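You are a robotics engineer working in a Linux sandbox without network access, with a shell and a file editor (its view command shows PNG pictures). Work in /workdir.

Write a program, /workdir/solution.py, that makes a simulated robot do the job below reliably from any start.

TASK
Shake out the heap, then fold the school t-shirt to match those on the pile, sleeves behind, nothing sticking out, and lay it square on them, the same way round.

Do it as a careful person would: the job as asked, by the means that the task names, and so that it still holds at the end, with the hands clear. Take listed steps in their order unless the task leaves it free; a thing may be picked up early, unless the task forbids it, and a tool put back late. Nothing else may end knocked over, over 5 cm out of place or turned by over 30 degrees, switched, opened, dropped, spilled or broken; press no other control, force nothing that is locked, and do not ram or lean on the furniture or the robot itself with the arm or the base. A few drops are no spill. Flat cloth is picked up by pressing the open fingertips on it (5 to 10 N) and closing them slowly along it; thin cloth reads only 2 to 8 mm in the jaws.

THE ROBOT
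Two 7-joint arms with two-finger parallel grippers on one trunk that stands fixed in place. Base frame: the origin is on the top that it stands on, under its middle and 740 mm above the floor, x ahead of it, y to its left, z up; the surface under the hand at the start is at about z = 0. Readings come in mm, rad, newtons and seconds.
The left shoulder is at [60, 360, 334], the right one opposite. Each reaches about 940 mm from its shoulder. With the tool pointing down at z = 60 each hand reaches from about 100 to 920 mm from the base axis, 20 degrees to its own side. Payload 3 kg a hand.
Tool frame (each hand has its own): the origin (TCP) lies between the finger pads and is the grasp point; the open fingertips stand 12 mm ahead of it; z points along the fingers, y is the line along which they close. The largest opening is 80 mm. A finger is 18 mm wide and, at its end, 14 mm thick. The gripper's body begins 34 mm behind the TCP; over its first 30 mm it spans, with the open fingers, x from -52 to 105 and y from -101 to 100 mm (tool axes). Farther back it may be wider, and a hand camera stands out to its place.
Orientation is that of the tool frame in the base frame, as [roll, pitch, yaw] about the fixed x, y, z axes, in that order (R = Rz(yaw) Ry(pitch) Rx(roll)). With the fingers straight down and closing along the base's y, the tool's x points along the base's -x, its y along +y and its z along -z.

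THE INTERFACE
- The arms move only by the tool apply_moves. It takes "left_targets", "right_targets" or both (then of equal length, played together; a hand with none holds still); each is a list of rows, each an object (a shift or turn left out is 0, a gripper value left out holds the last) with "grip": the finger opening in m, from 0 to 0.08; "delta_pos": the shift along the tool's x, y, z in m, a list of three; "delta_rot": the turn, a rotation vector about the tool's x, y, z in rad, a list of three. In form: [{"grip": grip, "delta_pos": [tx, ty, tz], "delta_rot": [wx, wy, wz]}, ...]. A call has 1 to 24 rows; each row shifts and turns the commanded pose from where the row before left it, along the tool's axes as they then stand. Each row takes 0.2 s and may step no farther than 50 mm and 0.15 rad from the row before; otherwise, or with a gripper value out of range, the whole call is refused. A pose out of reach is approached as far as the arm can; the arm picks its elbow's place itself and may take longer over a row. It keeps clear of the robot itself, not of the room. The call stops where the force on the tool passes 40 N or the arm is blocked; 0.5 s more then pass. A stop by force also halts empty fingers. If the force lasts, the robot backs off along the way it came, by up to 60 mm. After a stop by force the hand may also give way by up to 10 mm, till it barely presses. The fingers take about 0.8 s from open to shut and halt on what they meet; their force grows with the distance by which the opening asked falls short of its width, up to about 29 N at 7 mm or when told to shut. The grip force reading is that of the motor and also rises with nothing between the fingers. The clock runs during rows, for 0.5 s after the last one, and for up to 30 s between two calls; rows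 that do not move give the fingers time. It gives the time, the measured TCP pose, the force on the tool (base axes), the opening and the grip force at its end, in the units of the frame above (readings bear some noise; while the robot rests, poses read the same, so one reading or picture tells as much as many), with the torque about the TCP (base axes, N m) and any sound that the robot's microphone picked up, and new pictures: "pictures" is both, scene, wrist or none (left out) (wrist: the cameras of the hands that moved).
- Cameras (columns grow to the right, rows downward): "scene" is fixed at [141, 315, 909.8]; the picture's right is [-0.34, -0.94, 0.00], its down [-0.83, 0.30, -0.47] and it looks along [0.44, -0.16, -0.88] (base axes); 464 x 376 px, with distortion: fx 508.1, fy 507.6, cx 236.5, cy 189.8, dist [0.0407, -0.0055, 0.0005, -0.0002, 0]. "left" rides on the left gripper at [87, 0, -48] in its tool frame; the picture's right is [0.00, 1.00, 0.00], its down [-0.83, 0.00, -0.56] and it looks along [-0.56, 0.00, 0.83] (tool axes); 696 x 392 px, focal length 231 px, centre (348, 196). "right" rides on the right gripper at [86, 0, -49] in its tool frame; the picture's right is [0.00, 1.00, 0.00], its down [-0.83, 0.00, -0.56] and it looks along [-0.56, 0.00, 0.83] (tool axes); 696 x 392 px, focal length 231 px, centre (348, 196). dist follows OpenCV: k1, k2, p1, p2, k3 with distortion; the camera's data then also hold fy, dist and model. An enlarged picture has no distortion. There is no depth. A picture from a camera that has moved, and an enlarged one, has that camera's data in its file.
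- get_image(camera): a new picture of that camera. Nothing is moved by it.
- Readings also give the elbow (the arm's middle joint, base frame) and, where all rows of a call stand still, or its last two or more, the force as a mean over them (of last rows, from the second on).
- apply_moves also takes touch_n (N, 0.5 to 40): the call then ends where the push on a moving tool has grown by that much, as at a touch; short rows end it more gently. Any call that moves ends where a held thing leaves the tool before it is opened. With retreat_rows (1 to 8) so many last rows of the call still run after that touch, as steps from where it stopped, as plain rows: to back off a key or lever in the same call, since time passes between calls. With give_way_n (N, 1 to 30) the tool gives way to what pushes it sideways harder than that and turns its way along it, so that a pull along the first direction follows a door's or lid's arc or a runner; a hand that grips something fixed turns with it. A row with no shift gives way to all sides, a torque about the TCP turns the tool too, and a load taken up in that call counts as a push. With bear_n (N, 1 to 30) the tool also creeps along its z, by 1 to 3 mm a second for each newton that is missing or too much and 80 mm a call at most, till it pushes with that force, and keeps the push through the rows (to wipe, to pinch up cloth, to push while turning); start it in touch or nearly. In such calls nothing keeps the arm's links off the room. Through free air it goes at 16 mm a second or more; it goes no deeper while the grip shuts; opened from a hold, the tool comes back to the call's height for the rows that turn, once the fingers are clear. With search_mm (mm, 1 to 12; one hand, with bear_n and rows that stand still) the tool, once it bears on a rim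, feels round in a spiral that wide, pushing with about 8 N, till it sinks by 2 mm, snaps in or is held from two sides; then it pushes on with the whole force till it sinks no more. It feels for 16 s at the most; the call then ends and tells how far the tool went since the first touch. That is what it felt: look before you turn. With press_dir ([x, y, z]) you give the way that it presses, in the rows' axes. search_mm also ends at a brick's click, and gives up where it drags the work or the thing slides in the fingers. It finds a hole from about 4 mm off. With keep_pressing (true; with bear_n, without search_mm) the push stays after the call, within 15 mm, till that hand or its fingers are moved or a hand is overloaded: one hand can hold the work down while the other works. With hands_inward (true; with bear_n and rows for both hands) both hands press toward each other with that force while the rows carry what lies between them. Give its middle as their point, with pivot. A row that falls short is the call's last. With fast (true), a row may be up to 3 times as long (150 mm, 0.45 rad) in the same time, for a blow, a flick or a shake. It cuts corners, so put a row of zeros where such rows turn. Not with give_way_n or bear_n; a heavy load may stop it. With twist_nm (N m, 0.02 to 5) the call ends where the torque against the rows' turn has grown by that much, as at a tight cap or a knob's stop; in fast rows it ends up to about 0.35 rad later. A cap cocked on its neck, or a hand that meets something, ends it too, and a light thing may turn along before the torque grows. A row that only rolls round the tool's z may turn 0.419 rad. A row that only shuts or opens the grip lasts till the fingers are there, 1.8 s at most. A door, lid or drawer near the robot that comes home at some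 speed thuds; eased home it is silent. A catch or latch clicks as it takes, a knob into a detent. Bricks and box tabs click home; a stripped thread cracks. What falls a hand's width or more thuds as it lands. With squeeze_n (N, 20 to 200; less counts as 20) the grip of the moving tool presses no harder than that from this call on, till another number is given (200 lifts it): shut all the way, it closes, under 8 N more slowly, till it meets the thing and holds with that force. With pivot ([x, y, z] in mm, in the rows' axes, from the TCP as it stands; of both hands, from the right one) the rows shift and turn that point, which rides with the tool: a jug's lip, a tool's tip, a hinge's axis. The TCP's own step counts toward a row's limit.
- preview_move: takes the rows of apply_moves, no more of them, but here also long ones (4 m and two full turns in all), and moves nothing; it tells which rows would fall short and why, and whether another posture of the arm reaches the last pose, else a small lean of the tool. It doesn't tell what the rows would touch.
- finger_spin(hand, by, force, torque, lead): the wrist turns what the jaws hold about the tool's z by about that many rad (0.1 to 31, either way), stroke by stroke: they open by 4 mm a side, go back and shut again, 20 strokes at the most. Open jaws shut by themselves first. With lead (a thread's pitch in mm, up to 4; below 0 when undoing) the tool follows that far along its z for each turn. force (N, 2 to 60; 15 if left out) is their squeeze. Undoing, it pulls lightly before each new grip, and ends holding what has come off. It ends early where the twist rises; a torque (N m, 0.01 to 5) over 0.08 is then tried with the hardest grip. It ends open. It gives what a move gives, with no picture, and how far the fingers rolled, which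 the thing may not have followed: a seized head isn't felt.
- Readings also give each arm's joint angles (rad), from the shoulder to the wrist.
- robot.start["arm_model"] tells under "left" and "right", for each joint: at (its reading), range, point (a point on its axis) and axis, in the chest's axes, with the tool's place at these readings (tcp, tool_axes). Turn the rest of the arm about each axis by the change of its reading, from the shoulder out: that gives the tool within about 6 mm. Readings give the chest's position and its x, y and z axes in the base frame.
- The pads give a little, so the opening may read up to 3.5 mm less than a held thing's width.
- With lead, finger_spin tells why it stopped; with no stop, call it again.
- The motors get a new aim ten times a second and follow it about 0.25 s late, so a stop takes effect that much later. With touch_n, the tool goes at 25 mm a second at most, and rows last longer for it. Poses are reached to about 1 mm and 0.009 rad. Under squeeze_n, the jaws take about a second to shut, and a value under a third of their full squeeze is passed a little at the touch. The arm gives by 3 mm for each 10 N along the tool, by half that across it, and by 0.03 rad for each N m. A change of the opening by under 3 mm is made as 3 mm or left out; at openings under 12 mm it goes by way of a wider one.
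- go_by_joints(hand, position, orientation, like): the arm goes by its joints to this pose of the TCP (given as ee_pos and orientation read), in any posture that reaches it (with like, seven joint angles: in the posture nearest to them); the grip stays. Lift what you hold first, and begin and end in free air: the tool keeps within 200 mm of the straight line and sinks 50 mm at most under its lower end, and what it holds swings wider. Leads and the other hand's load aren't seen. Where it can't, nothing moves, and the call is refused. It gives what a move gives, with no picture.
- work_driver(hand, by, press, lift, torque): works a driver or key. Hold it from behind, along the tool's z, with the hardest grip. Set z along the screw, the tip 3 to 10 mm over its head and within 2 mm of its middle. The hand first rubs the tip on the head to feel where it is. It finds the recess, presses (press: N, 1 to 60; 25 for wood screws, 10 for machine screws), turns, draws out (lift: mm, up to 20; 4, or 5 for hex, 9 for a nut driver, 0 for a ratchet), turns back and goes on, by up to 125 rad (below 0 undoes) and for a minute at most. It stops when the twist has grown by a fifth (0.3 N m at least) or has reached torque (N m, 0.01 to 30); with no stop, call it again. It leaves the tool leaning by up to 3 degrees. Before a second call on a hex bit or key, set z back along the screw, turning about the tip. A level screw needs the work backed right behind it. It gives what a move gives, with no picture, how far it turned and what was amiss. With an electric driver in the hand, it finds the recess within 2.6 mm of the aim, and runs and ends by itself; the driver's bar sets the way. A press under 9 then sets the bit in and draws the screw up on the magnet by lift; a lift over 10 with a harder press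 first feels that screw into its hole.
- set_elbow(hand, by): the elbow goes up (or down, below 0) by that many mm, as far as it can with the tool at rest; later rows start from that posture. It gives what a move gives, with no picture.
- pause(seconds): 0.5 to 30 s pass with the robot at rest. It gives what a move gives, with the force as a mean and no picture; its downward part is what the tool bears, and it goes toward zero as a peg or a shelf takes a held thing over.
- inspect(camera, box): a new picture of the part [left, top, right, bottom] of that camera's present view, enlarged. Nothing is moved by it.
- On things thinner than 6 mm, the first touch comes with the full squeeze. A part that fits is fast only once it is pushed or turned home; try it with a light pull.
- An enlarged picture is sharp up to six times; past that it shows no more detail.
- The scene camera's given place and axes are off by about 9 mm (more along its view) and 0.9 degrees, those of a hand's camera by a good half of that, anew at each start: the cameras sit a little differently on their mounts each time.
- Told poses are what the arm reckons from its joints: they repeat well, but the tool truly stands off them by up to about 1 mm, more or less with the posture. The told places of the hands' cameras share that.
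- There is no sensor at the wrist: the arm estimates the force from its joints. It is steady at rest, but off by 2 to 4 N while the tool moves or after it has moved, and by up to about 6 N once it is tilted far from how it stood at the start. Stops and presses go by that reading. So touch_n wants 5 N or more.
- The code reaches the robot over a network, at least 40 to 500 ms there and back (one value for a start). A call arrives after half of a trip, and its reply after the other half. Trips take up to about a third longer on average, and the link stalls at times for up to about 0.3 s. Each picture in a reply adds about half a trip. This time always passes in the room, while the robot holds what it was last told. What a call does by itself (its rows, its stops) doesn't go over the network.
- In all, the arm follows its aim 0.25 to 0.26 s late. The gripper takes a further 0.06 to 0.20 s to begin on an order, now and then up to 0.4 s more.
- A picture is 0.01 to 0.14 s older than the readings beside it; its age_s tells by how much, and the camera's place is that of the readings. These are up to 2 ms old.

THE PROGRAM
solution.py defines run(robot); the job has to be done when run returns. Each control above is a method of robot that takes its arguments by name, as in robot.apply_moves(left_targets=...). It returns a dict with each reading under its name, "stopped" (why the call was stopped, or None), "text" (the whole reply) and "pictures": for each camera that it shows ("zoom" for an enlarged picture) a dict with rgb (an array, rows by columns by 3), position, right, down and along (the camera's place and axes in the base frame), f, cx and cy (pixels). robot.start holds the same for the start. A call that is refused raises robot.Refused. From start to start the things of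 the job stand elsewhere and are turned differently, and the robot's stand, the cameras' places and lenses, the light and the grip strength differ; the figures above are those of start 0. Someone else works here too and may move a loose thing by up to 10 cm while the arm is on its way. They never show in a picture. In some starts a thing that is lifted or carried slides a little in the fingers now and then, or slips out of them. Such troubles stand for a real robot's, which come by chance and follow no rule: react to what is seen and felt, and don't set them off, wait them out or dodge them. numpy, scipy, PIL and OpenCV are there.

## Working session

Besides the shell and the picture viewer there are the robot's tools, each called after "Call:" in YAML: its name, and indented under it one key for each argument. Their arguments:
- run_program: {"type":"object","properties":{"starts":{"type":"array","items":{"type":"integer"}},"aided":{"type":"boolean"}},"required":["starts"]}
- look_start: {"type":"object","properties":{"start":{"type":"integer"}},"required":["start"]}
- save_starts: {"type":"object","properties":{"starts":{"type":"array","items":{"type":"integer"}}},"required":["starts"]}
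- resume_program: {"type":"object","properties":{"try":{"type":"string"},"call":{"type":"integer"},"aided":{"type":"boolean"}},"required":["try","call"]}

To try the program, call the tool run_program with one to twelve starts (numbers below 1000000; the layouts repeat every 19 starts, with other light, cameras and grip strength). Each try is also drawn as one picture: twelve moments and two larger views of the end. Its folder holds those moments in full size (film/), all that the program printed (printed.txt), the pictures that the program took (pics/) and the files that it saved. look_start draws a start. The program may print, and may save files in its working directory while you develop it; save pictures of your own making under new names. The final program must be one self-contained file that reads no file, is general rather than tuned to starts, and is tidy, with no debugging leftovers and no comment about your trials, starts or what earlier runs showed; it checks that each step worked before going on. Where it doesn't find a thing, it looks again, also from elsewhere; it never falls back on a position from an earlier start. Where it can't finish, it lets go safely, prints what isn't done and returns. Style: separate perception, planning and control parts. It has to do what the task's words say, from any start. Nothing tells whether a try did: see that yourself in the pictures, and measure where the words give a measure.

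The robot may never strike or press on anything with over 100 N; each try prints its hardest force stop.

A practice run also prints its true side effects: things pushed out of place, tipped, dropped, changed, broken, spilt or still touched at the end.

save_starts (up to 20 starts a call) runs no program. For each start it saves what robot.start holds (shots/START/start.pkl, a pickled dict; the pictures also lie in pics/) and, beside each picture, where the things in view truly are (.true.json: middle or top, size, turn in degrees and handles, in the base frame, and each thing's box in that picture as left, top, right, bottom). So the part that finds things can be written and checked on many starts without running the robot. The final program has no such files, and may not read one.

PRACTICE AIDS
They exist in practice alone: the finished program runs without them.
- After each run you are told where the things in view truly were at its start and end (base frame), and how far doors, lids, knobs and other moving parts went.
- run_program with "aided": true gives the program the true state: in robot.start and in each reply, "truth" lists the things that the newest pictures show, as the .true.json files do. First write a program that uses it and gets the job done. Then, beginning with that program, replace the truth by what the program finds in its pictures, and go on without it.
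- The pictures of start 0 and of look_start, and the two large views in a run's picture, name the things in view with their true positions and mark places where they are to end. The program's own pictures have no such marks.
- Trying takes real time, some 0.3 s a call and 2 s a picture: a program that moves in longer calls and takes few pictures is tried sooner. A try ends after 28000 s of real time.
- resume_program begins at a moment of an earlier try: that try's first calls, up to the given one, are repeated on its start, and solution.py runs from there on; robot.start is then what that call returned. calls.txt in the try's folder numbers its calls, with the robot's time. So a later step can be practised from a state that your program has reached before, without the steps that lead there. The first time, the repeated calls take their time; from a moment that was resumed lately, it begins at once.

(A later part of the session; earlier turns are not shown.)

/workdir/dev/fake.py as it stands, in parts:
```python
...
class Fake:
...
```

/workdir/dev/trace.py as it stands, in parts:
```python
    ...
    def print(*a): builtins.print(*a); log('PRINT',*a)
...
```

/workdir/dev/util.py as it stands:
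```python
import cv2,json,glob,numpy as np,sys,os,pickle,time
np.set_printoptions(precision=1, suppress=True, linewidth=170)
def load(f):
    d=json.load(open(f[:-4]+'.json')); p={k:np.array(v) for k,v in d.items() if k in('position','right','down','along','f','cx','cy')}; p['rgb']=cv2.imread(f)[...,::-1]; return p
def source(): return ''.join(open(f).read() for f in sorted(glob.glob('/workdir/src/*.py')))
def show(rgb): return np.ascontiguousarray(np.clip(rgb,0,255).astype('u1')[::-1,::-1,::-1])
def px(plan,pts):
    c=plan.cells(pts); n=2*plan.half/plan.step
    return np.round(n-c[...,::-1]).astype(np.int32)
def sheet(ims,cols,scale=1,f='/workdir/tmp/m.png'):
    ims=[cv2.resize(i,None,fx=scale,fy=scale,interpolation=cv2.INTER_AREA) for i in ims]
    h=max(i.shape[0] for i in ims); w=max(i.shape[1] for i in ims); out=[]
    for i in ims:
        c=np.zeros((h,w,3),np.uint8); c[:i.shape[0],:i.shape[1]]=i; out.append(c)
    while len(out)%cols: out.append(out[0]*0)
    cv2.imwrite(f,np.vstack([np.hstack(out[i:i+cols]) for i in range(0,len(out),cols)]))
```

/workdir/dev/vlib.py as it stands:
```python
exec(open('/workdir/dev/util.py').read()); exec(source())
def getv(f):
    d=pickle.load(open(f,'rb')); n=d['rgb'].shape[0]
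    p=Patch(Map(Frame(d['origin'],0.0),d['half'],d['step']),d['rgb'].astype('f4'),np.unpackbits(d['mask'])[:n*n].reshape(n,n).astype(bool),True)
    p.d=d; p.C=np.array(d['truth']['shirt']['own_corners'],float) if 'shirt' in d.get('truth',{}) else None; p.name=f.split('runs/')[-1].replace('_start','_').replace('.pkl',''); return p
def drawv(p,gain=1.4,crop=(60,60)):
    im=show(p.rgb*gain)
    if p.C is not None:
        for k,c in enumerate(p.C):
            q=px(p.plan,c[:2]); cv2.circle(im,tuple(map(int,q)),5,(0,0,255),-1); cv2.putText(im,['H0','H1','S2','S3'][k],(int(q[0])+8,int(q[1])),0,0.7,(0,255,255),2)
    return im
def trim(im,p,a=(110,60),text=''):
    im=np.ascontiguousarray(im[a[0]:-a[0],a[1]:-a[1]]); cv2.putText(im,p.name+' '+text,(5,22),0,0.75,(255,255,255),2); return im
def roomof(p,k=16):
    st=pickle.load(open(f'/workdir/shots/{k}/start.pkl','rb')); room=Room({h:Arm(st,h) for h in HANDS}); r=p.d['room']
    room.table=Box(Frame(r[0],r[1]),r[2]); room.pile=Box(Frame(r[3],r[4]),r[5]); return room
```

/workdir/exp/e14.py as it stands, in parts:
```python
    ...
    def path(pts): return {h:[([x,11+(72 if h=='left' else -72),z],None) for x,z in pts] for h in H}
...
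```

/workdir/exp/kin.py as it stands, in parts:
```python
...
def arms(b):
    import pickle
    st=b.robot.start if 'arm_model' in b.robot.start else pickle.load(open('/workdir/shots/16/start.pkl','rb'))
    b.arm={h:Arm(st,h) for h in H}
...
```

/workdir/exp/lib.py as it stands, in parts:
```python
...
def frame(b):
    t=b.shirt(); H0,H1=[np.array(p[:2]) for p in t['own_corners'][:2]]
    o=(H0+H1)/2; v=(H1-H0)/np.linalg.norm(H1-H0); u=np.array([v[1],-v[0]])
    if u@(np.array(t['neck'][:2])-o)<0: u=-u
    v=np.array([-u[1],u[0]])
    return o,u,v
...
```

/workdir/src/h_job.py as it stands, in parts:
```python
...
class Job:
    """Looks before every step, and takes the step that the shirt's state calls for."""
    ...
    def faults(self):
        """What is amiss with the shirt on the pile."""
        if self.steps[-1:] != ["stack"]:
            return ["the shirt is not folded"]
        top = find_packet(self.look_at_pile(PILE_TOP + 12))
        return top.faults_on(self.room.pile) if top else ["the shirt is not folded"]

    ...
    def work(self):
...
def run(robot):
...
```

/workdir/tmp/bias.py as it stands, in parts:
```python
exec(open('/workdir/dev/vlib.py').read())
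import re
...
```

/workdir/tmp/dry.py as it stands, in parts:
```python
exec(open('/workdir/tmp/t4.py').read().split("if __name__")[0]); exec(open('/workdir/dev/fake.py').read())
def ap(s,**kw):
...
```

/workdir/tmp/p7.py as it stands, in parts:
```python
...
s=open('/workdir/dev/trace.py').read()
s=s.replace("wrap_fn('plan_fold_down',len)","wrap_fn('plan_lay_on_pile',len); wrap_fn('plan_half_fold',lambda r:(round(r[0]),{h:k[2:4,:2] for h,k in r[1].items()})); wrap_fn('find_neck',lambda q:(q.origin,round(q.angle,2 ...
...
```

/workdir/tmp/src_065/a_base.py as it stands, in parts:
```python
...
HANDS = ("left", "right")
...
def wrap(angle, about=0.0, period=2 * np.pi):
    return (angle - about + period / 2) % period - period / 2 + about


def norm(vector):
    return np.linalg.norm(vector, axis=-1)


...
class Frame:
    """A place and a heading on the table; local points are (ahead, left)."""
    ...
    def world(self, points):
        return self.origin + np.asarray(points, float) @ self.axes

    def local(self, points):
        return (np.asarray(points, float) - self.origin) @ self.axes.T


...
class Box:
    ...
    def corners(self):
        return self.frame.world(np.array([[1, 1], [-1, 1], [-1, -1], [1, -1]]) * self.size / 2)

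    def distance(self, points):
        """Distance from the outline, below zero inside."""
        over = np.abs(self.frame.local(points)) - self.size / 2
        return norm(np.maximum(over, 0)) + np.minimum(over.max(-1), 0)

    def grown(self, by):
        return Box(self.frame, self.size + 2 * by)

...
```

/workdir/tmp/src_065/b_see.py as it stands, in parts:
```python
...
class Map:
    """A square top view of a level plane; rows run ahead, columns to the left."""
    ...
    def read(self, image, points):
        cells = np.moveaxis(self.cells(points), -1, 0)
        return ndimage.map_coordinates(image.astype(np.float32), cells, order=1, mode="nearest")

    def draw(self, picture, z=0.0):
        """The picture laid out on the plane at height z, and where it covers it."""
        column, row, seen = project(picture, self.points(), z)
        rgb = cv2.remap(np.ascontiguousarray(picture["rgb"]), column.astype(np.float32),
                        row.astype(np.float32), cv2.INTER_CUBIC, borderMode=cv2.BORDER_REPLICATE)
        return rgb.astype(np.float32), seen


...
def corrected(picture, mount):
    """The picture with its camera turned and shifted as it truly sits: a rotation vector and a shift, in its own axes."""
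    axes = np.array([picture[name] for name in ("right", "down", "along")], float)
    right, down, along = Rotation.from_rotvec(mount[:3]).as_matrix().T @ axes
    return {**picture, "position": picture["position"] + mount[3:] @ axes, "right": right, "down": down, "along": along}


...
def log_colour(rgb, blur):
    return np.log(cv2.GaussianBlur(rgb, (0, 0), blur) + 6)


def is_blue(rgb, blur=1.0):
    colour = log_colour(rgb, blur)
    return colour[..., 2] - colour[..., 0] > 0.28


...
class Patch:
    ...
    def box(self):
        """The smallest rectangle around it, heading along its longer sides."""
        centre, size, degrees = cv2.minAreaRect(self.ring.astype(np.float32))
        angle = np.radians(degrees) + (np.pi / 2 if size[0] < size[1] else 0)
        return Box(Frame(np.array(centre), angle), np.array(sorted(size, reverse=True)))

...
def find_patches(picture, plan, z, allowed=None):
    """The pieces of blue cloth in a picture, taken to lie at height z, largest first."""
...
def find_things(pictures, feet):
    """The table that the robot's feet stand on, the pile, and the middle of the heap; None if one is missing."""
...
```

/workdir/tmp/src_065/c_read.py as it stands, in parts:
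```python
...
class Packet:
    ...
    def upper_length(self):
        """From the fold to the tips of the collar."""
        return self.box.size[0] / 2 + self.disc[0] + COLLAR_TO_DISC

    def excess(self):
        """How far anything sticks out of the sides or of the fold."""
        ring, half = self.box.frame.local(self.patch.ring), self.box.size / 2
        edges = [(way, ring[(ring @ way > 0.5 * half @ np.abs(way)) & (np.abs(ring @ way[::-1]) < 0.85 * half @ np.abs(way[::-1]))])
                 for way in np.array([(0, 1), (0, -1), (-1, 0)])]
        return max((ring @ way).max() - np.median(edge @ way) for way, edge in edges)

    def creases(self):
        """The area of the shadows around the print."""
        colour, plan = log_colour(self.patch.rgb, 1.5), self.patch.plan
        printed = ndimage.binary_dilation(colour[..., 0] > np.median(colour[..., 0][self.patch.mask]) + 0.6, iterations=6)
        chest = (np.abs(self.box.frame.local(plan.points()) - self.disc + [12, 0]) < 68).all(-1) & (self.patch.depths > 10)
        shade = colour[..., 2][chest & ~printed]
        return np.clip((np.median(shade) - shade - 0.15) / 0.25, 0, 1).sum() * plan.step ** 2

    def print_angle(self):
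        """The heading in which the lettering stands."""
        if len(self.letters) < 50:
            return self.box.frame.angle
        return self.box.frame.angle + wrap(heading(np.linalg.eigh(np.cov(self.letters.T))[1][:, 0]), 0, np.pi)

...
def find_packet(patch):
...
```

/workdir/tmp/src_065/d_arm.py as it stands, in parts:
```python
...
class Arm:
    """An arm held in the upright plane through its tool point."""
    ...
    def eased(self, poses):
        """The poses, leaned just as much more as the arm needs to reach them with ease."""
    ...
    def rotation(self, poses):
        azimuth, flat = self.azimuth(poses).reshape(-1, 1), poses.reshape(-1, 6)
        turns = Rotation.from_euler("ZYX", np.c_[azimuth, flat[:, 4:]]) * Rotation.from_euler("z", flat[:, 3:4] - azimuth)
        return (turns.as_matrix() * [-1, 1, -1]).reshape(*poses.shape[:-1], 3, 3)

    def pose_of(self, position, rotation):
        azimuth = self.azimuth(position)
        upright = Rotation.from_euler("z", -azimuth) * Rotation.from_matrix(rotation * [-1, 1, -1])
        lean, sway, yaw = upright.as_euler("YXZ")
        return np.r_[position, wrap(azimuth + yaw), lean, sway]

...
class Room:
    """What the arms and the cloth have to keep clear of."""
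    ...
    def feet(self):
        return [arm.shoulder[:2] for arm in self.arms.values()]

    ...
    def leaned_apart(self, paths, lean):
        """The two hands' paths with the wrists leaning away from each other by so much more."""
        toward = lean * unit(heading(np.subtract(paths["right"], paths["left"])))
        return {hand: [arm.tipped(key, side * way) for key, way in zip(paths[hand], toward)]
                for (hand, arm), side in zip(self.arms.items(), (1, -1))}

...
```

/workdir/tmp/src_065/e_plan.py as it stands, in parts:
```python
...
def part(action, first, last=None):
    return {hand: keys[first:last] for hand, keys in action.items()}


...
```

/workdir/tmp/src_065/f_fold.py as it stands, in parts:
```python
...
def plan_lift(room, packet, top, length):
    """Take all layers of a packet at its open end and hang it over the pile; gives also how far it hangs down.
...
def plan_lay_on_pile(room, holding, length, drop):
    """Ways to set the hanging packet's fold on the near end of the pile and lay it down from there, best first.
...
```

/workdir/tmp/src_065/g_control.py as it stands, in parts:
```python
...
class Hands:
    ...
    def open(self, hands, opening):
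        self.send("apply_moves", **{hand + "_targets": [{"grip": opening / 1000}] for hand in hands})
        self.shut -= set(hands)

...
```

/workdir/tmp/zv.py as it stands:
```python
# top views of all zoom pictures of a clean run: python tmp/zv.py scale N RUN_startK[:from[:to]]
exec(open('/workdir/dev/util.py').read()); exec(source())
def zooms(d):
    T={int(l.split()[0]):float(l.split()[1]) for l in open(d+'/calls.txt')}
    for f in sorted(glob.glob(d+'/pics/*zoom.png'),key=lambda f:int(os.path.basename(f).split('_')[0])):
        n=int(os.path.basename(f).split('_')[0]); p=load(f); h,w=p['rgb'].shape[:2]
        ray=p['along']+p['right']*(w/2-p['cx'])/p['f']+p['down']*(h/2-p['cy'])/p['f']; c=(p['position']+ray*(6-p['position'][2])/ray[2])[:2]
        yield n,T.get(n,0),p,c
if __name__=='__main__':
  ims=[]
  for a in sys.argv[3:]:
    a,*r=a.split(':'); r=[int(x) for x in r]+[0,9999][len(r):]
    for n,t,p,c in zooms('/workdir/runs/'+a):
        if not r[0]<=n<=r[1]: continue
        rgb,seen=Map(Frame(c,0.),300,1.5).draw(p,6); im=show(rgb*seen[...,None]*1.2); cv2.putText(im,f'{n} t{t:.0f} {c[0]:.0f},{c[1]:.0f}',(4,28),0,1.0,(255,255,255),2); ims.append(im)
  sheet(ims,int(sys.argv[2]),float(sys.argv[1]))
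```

```bash
cd /workdir; awk '$1>135 && $1<170' runs/065_start226/calls.txt | tr '\n' ';'; echo; grep -n set_elbow runs/065_start226/calls.txt; cat > tmp/r17.py <<'EOF'
exec(open('/workdir/tmp/zv.py').read().split("if __name__")[0])
d='/workdir/runs/065_start226'
st=pickle.load(open('/workdir/shots/17/start.pkl','rb')); room=Room({h:Arm(st,h) for h in HANDS})
pics=[load(f) for f in sorted(glob.glob(d+'/pics/00[1-6]_*t.png'))]; room.table,room.pile,w=find_things(pics,room.feet())
Z={n:(p,c) for n,t,p,c in zooms(d)}
def patch(n,z): p,c=Z[n]; return find_patches(p,Map(Frame(c,0.),300),z)[0]
room.pile=find_packet(patch(161,45)).box; print(room.table.corners(),room.pile)
for n in (158,305,472,738):
    q=find_packet(patch(n,10)); L=plan_lift(room,q.box,q.upper_length(),428); print(n,q.box,q.upper_length(),L[0],L[2],{h:np.round(k[-1],2) for h,k in L[1].items()})
    for lean in (0.2,0.33,0.1,0):
        w=room.leaned_apart(part(L[1],6),lean); hold={h:room.arms[h].eased(k[-1]) for h,k in w.items()}
        ways=plan_lay_on_pile(room,hold,q.box.size[0],L[2]); print('   ',lean,len(ways),ways and {h:np.round(room.arms[h].eased(k[1]),2).tolist() for h,k in ways[0].items()})
EOF
python tmp/r17.py
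```

```text
136 334.9 s apply_moves;137 338.4 s apply_moves;138 338.6 s preview_move;139 343.1 s apply_moves;140 344.5 s set_elbow;141 345.6 s set_elbow;142 350.3 s apply_moves;143 352.1 s apply_moves;144 353.6 s apply_moves;145 354.8 s apply_moves;146 359.8 s go_by_joints;147 361.0 s apply_moves;148 364.2 s go_by_joints;149 369.7 s apply_moves;150 371.1 s apply_moves;151 371.4 s get_image;152 372.0 s inspect;153 378.5 s apply_moves;154 382.8 s apply_moves;155 384.0 s apply_moves;156 386.9 s apply_moves;157 387.9 s apply_moves;158 389.2 s apply_moves;159 390.6 s apply_moves;160 391.8 s apply_moves;161 394.7 s apply_moves;162 396.7 s apply_moves;163 398.0 s apply_moves;164 404.3 s apply_moves;165 409.4 s apply_moves;166 409.7 s get_image;167 410.3 s inspect;168 416.6 s apply_moves;169 418.7 s apply_moves;
140:140 344.5 s set_elbow
141:141 345.6 s set_elbow
273:273 697.6 s set_elbow
274:274 698.9 s set_elbow
431:431 1119.7 s set_elbow
432:432 1120.8 s set_elbow
688:688 1755.0 s set_elbow
689:689 1756.3 s set_elbow
[[ 660.  435.]
 [-140.  435.]
 [-140. -765.]
 [ 660. -765.]] Box(frame=Frame(origin=array([ 265.3, -521.3]), angle=np.float64(-0.12167859885285015)), size=array([217.5, 180.2]))
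158 Box(frame=Frame(origin=array([407.5,   1.6]), angle=np.float64(0.0480192734562782)), size=array([219.8, 185.6])) 216.8834841941935 52.920106162046466 148.1165158058065 {'left': array([ 294.7, -445.9,  253.1,    4.6,   -0.1,   -0.1]), 'right': array([ 275.6, -601.5,  253.1,    1.4,    0.1,    0.1])}
    0.2 21 {'left': [198.07, -431.11, 214.12, 4.59, -0.39, -0.93], 'right': [168.74, -586.92, 214.12, 1.45, 0.24, 0.0]}
    0.33 21 {'left': [198.13, -430.67, 214.12, 4.59, -0.39, -0.93], 'right': [168.73, -587.07, 214.12, 1.45, 0.24, 0.0]}
    0.1 21 {'left': [197.95, -432.11, 214.12, 4.59, -0.39, -0.93], 'right': [168.75, -586.86, 214.12, 1.45, 0.24, 0.0]}
    0 21 {'left': [197.83, -433.11, 214.12, 4.59, -0.42, -0.93], 'right': [168.76, -586.84, 214.12, 1.45, 0.24, 0.0]}
305 Box(frame=Frame(origin=array([397.6, -15.5]), angle=np.float64(-0.06987554409253982)), size=array([212. , 188.9])) 208.50215160846074 53.161814518551175 156.49784839153926 {'left': array([ 294.9, -444.3,  261.5,    4.6,   -0.1,   -0.1]), 'right': array([ 275.4, -603.1,  261.5,    1.4,    0.1,    0.1])}
    0.2 24 {'left': [202.16, -429.91, 222.5, 4.59, -0.38, -0.93], 'right': [172.42, -589.07, 222.5, 1.45, 0.18, 0.0]}
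    0.33 24 {'left': [202.21, -429.46, 222.5, 4.59, -0.35, -0.93], 'right': [172.4, -589.22, 222.5, 1.45, 0.18, 0.0]}
    0.1 24 {'left': [202.04, -430.91, 222.5, 4.59, -0.38, -0.93], 'right': [172.43, -589.01, 222.5, 1.45, 0.18, 0.0]}
    0 24 {'left': [201.91, -431.91, 222.5, 4.59, -0.38, -0.93], 'right': [172.43, -588.99, 222.5, 1.45, 0.18, 0.0]}
472 Box(frame=Frame(origin=array([420.1,  -2.9]), angle=np.float64(0.025675812138995172)), size=array([223.5, 193.3])) 219.3726208450185 54.32248776824241 145.6273791549815 {'left': array([ 295.1, -442.1,  250.6,    4.6,   -0.1,   -0.1]), 'right': array([ 275.2, -605.3,  250.6,    1.4,    0.1,    0.1])}
    0.2 24 {'left': [197.03, -424.33, 211.63, 4.59, -0.37, -0.98], 'right': [166.43, -590.56, 211.63, 1.45, 0.21, 0.0]}
    0.33 24 {'left': [197.05, -424.2, 211.63, 4.59, -0.37, -0.98], 'right': [166.41, -590.71, 211.63, 1.45, 0.21, 0.0]}
    0.1 24 {'left': [196.87, -425.64, 211.63, 4.59, -0.37, -0.98], 'right': [166.44, -590.5, 211.63, 1.45, 0.21, 0.0]}
    0 21 {'left': [196.46, -429.02, 211.63, 4.59, -0.36, -0.93], 'right': [166.44, -590.47, 211.63, 1.45, 0.21, 0.0]}
738 Box(frame=Frame(origin=array([442.5,   4.1]), angle=np.float64(-0.11947777537553682)), size=array([230.7, 199.8])) 224.26949885242777 37.45170165298296 148.73839565232666 {'left': array([ 295.5, -438.9,  253.7,    4.6,   -0.1,   -0.1]), 'right': array([ 274.8, -608.5,  253.7,    1.4,    0.1,    0.1])}
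    0.2 24 {'left': [193.82, -420.7, 214.74, 4.59, -0.35, -0.98], 'right': [162.44, -593.31, 214.74, 1.45, 0.21, 0.0]}
    0.33 24 {'left': [193.84, -420.57, 214.74, 4.59, -0.35, -0.98], 'right': [162.42, -593.46, 214.74, 1.45, 0.21, 0.0]}
    0.1 21 {'left': [193.7, -421.7, 214.74, 4.59, -0.35, -0.98], 'right': [162.45, -593.25, 214.74, 1.45, 0.21, 0.0]}
    0 21 {'left': [193.58, -422.7, 214.74, 4.59, -0.35, -0.98], 'right': [162.45, -593.22, 214.74, 1.45, 0.21, 0.0]}
```

```bash
cd /workdir; cat dev/fake.py; cat > tmp/replay.py <<'EOF'
# replay a clean run's pictures through the current src with an ideal robot
exec(open('/workdir/dev/vlib.py').read()); exec(open('/workdir/dev/fake.py').read())
def ap(s,**kw):
    r=_ap(s,**kw); r['stopped']=None; return r
_ap=Fake.apply_moves; Fake.apply_moves=ap
Fake.preview_move=lambda s,**k:{'text':''}
Fake.pause=lambda s,**k:s.r
Fake.set_elbow=lambda s,**k:s.r
class End(Exception): pass
def replay(run,last=9999):
    d='/workdir/runs/'+run; k=int(run.split('start')[1]); robot=Fake(k%19)
    fs=[f for f in sorted(glob.glob(d+'/pics/*.png'),key=lambda f:int(os.path.basename(f).split('_')[0])) if not os.path.basename(f).startswith('000')]
    def nxt(name):
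        f=fs.pop(0); n=int(os.path.basename(f).split('_')[0]); robot.n=n
        if n>last: raise End()
        if name not in f[-10:]: print('DIVERGED',name,f)
        return {'pictures':{name:load(f)}}
    robot.get_image=lambda camera:nxt(camera); robot.inspect=lambda camera,box:nxt('zoom')
    job=Job(robot); job.hands.straighten=lambda:None
    return job,robot
EOF
cat > tmp/r17b.py <<'EOF'
exec(open('/workdir/tmp/replay.py').read())
job,robot=replay('065_start226',33)
folding_places=lambda room,size: iter([Frame(np.array([589.5,0]),0.)])
try: job.work()
except End: pass
room=job.room; print(room.table.corners(),room.pile,job.size)
pickle.dump((room.table,room.pile,job.hands.mounts),open('/workdir/tmp/r17.pk','wb'))
exec(open('/workdir/tmp/zv.py').read().split("if __name__")[0].split('exec(source())')[1])
Z={n:(corrected(p,job.hands.mounts['right']),c) for n,t,p,c in zooms('/workdir/runs/065_start226')}
def patch(n,z): p,c=Z[n]; return find_patches(p,Map(Frame(c,0.),300),z)[0]
room.pile=find_packet(patch(161,45)).box; print(room.pile)
for n in (158,305,472,738):
    q=find_packet(patch(n,10)); L=plan_lift(room,q.box,q.upper_length(),428); print(n,q.box,q.upper_length(),L[0],L[2],{h:np.round(k[-1],2) for h,k in L[1].items()})
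    w=room.leaned_apart(part(L[1],6),0.2); hold={h:room.arms[h].pose_of(k[-1][:3],room.arms[h].rotation(room.arms[h].eased(k[-1]))) for h,k in w.items()}
    ways=plan_lay_on_pile(room,hold,q.box.size[0],L[2]); print('   ',len(ways),hold)
EOF
python tmp/r17b.py
```

```text
# kinematic stand-in for offline checks of planning and control
class Fake:
    class Refused(Exception): pass
    def __init__(s,k=16):
        s.start=pickle.load(open(f'/workdir/shots/{k}/start.pkl','rb')); s.r=dict(s.start); s.r['text']=''; s.A={h:Arm(s.start,h) for h in HANDS}
    def apply_moves(s,**kw):
        r=dict(s.r)
        for h in HANDS:
            rows=kw.get(h+'_targets')
            if rows is None: continue
            assert 1<=len(rows)<=24
            p=np.array(r[h+'_ee_pos'],float); R=Rotation.from_euler('xyz',r[h+'_orientation']).as_matrix(); m=3 if kw.get('fast') else 1
            for row in rows:
                d=np.array(row.get('delta_pos',[0,0,0])); w=np.array(row.get('delta_rot',[0,0,0.])); assert norm(d)<=.05*m and norm(w)<=.15*m,(d,w)
                p=p+R@d*1000; R=R@Rotation.from_rotvec(w).as_matrix()
                if 'grip' in row: r[h+'_grip_width']=max(3,row['grip']*1000)
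            r[h+'_ee_pos']=list(p); r[h+'_orientation']=list(Rotation.from_matrix(R).as_euler('xyz')); r[h+'_joint angles']=[0]*7
        r['time']+=0.5+0.2*max(len(kw.get(h+'_targets',[])) for h in HANDS); s.r=r; return r
[[ 668.  435.]
 [-140.  435.]
 [-140. -740.]
 [ 668. -740.]] Box(frame=Frame(origin=array([ 263.7, -523.4]), angle=np.float64(-0.1270730746511682)), size=array([215. , 178.1])) [225.  188.1]
Box(frame=Frame(origin=array([ 263.3, -523.8]), angle=np.float64(-0.12755306259440885)), size=array([215.1, 178.2]))
158 Box(frame=Frame(origin=array([410.3,  -0.2]), angle=np.float64(0.04296436114550737)), size=array([217.1, 183.8])) 215.67568447768082 53.4619496359623 149.3243155223192 {'left': array([ 293. , -449.5,  254.3,    4.6,   -0.1,   -0.1]), 'right': array([ 273.3, -603.2,  254.3,    1.4,    0.1,    0.1])}
    0 {'left': array([ 293.3, -447.1,  254.3,   -1.7,   -0.4,   -0.1]), 'right': array([ 273. , -605.6,  254.3,    1.4,    0.2,    0.2])}
305 Box(frame=Frame(origin=array([400.5, -17.5]), angle=np.float64(-0.07453076482298936)), size=array([209.6, 186.9])) 207.41394934738742 53.68760082522056 157.58605065261258 {'left': array([ 293.2, -448. ,  262.6,    4.6,   -0.1,   -0.1]), 'right': array([ 273.1, -604.8,  262.6,    1.4,    0.1,    0.1])}
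    0 {'left': array([ 293.5, -445.6,  262.6,   -1.7,   -0.4,   -0.1]), 'right': array([ 272.8, -607.1,  262.6,    1.4,    0.2,    0.2])}
472 Box(frame=Frame(origin=array([422.6,  -4.9]), angle=np.float64(0.02129003635849309)), size=array([220.7, 191.3])) 218.18545443468588 53.40342444335994 146.81454556531412 {'left': array([ 293.5, -445.8,  251.8,    4.6,   -0.1,   -0.1]), 'right': array([ 272.8, -606.9,  251.8,    1.4,    0.1,    0.1])}
    0 {'left': array([ 293.8, -443.4,  251.8,   -1.7,   -0.3,   -0.1]), 'right': array([ 272.5, -609.3,  251.8,    1.4,    0.2,    0.2])}
738 Box(frame=Frame(origin=array([445.,   2.]), angle=np.float64(-0.12315375457186334)), size=array([228.1, 198. ])) 222.90289546626445 44.12126605832359 146.06628837665426 {'left': array([ 293.9, -442.5,  251.1,    4.6,   -0.1,   -0.1]), 'right': array([ 272.4, -610.2,  251.1,    1.4,    0.1,    0.1])}
    0 {'left': array([ 294.2, -440.1,  251.1,   -1.7,   -0.3,   -0.1]), 'right': array([ 272.1, -612.6,  251.1,    1.4,    0.2,    0.2])}
```

```bash
cd /workdir; cat > tmp/fin.py <<'EOF'
# final pile views of clean runs, in the pile's frame, with the pile's outline and 25 mm around it
exec(open('/workdir/tmp/zv.py').read().split("if __name__")[0])
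ims=[]
for d in sorted(glob.glob('/workdir/runs/'+sys.argv[2]+'_*')):
    if 'Done:' not in open(d+'/printed.txt').read(): continue
    Z=list(zooms(d)); (_,_,a,ca),(_,_,b,cb)=Z[-2:]
    pk=lambda p,c,z: find_packet(min(find_patches(p,Map(Frame(c,0.),300),z),key=lambda q:norm(q.centre-c)))
    pile=pk(a,ca,45).box; top=pk(b,cb,62); plan=Map(pile.frame,150,.8); rgb,_=plan.draw(b,62); im=show(rgb*200/np.median(top.patch.rgb[...,2][top.patch.mask]))
    for g,col in ((5,(0,200,0)),(30,(0,0,255))): cv2.polylines(im,[px(plan,pile.grown(g).corners())],True,col,1)
    disc=pile.frame.local(top.box.frame.world(top.disc))
    print(d[-3:],'size',top.box.size,'over %.0f exc %.0f crease %.0f turn %.2f'%(pile.distance(top.patch.ring).max(),top.excess(),top.creases(),wrap(top.print_angle()-pile.frame.angle)),'disc',disc)
    cv2.putText(im,d[-3:],(4,24),0,0.9,(0,0,0),2); ims.append(im)
sheet(ims,5,float(sys.argv[1]))
EOF
python tmp/fin.py 1 065; cp tmp/m.png tmp/m2.png; cat > tmp/rej.py <<'EOF'
# flat, strip, packet of clean runs
exec(open('/workdir/tmp/zv.py').read().split("if __name__")[0])
ims=[]
for d in sorted(glob.glob('/workdir/runs/'+sys.argv[2]+'_*')):
    Z=list(zooms(d)); T=[z for z in Z if z[3][1]>-200]
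    for i,(n,t,p,c) in enumerate(T):
        if i<4 or p['f']<330: continue
        P=find_patches(p,Map(Frame(c,0.),220),10); q=P and P[0].area<50000 and find_packet(P[0])
        if not q or q.box.size[0]<170: continue
        f=q.faults(np.array([226,188.]))
        if bool(f)!=(sys.argv[3]=='bad'): continue
        row=[]
        for (m,_,pp,cc),w in ((T[i-3],250),(T[i-1],130),(T[i],130)):
            rgb,_=Map(Frame(cc,q.box.frame.angle),250,1.).draw(pp,8); row.append(show(rgb*190/np.median(P[0].rgb[...,2][P[0].mask]))[:,250-w:250+w])
        im=np.concatenate(row,1).copy(); cv2.putText(im,f'{d[-3:]}/{n} {q.box.size} up{q.upper_length():.0f} ex{q.excess():.0f} y{q.disc[1]:.0f} cr{q.creases():.0f}',(4,24),0,0.9,(0,0,0),2); ims.append(im)
sheet(ims,3,float(sys.argv[1]))
EOF
python tmp/rej.py 0.6 065 bad
```

```text
209 size [213.2 186. ] over 8 exc 4 crease 76 turn 0.02 disc [-7.1 -0.4]
211 size [209.4 202.3] over 16 exc 8 crease 17 turn 0.02 disc [-21.9 -17.2]
212 size [217.1 196.8] over 17 exc 10 crease 403 turn -0.04 disc [-11.3  -5. ]
213 size [214.4 189.1] over 8 exc 4 crease 388 turn 0.05 disc [ -5.4 -13.2]
214 size [214.7 195.2] over 14 exc 5 crease 336 turn -0.05 disc [-4.3 -9.9]
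217 size [217.  189.7] over 11 exc 2 crease 98 turn 0.05 disc [-5.2 -5.7]
221 size [219.8 202.9] over 19 exc 6 crease 6 turn -0.11 disc [-7.5  5. ]
223 size [215.5 197.7] over 12 exc 2 crease 5 turn 0.01 disc [-9.1 -9.5]
224 size [214. 193.] over 16 exc 6 crease 197 turn -0.04 disc [-11.6  -5. ]
227 size [220.8 189.3] over 14 exc 7 crease 128 turn -0.04 disc [-17.2   6. ]
```

View /workdir/tmp/m2.png

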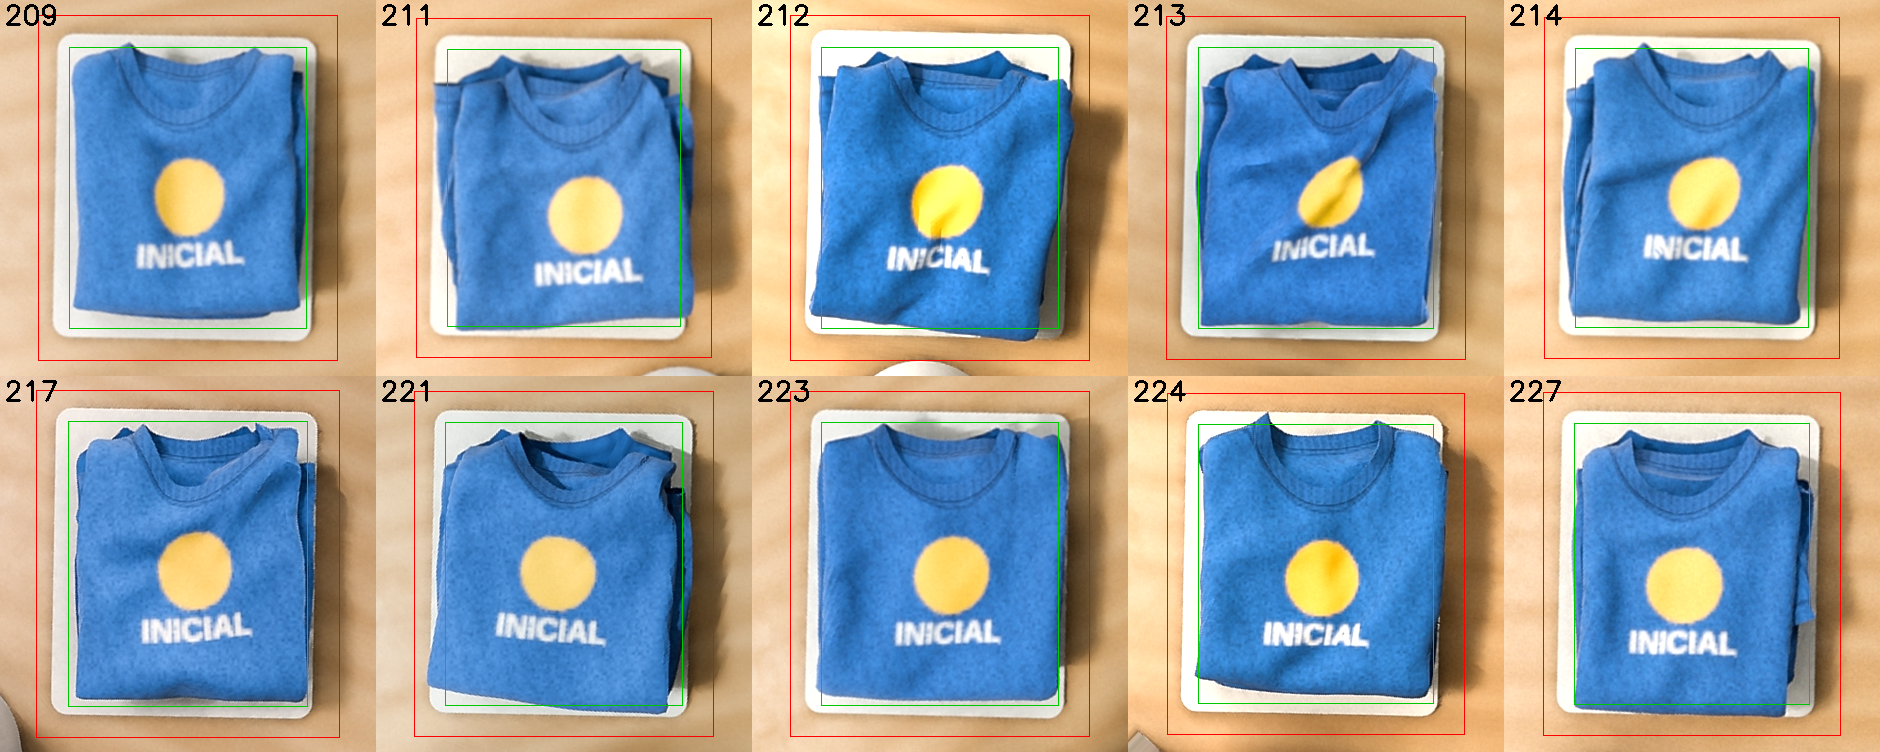

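View /workdir/tmp/m.png

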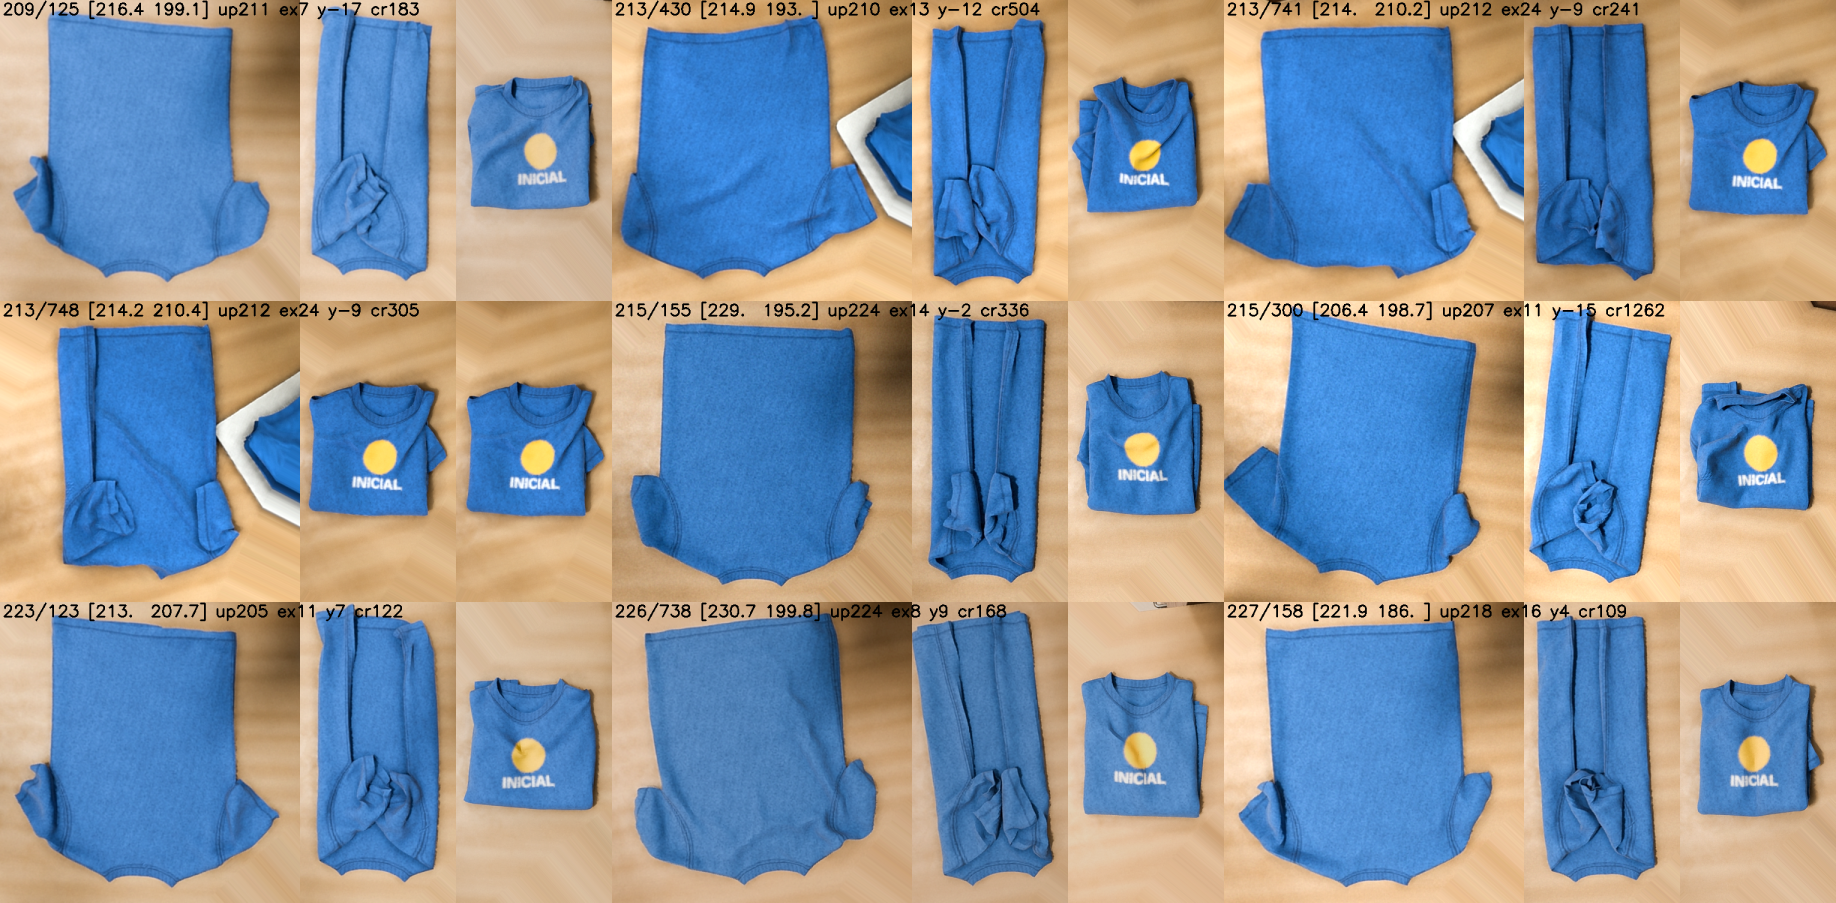

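```bash
cd /workdir; cat > tmp/seg.py <<'EOF'
exec(open('/workdir/tmp/zv.py').read().split("if __name__")[0])
ims=[]
for d in sorted(glob.glob('/workdir/runs/065_*'))[:9]:
    if 'Done:' not in open(d+'/printed.txt').read(): continue
    Z=list(zooms(d)); (_,_,a,ca),(_,_,b,cb)=Z[-2:]
    pk=lambda p,c,z: find_packet(min(find_patches(p,Map(Frame(c,0.),300),z),key=lambda q:norm(q.centre-c)))
    P=pk(a,ca,45); pile=P.box; top=pk(b,cb,62); plan=Map(pile.frame,135,1.); A,_=plan.draw(a,50); B,_=plan.draw(b,50)
    la,lb=log_colour(A,1.5),log_colour(B,1.5); m=is_blue(B); ma=is_blue(A)
    ch=lambda l:l[...,0]-l[...,2]
    print(d[-3:],np.median(A[ma],0),np.median(B[m],0),'chroma %.2f %.2f'%(np.median(ch(la)[ma]),np.median(ch(lb)[m])))
    g=lambda x,lo,hi:cv2.applyColorMap(np.clip((x-lo)/(hi-lo)*255,0,255).astype('u1'),cv2.COLORMAP_JET)[::-1,::-1]
    c0=np.median(ch(lb)[m]); v0=np.median(lb[...,1][m])
    ims.append(np.concatenate([show(A),show(B),g(ch(lb)-c0,-.8,.3),g(lb[...,1]-v0,-.8,.3)],0))
sheet(ims,8,0.85)
EOF
python tmp/seg.py
```

```text
209 [ 42. 105. 166.] [ 58. 114. 174.] chroma -1.27 -1.03
211 [ 45.  97. 149.] [ 52.  96. 145.] chroma -1.13 -0.95
212 [ 21.  79. 130.] [ 30.  80. 129.] chroma -1.62 -1.32
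213 [ 27.  85. 143.] [ 35.  82. 134.] chroma -1.52 -1.23
214 [ 35.  93. 146.] [ 44.  92. 142.] chroma -1.30 -1.08
217 [ 35.  89. 144.] [ 55. 106. 163.] chroma -1.30 -1.00
221 [ 42. 105. 168.] [ 54. 108. 167.] chroma -1.28 -1.05
223 [ 30.  84. 137.] [ 46.  98. 156.] chroma -1.39 -1.14
```

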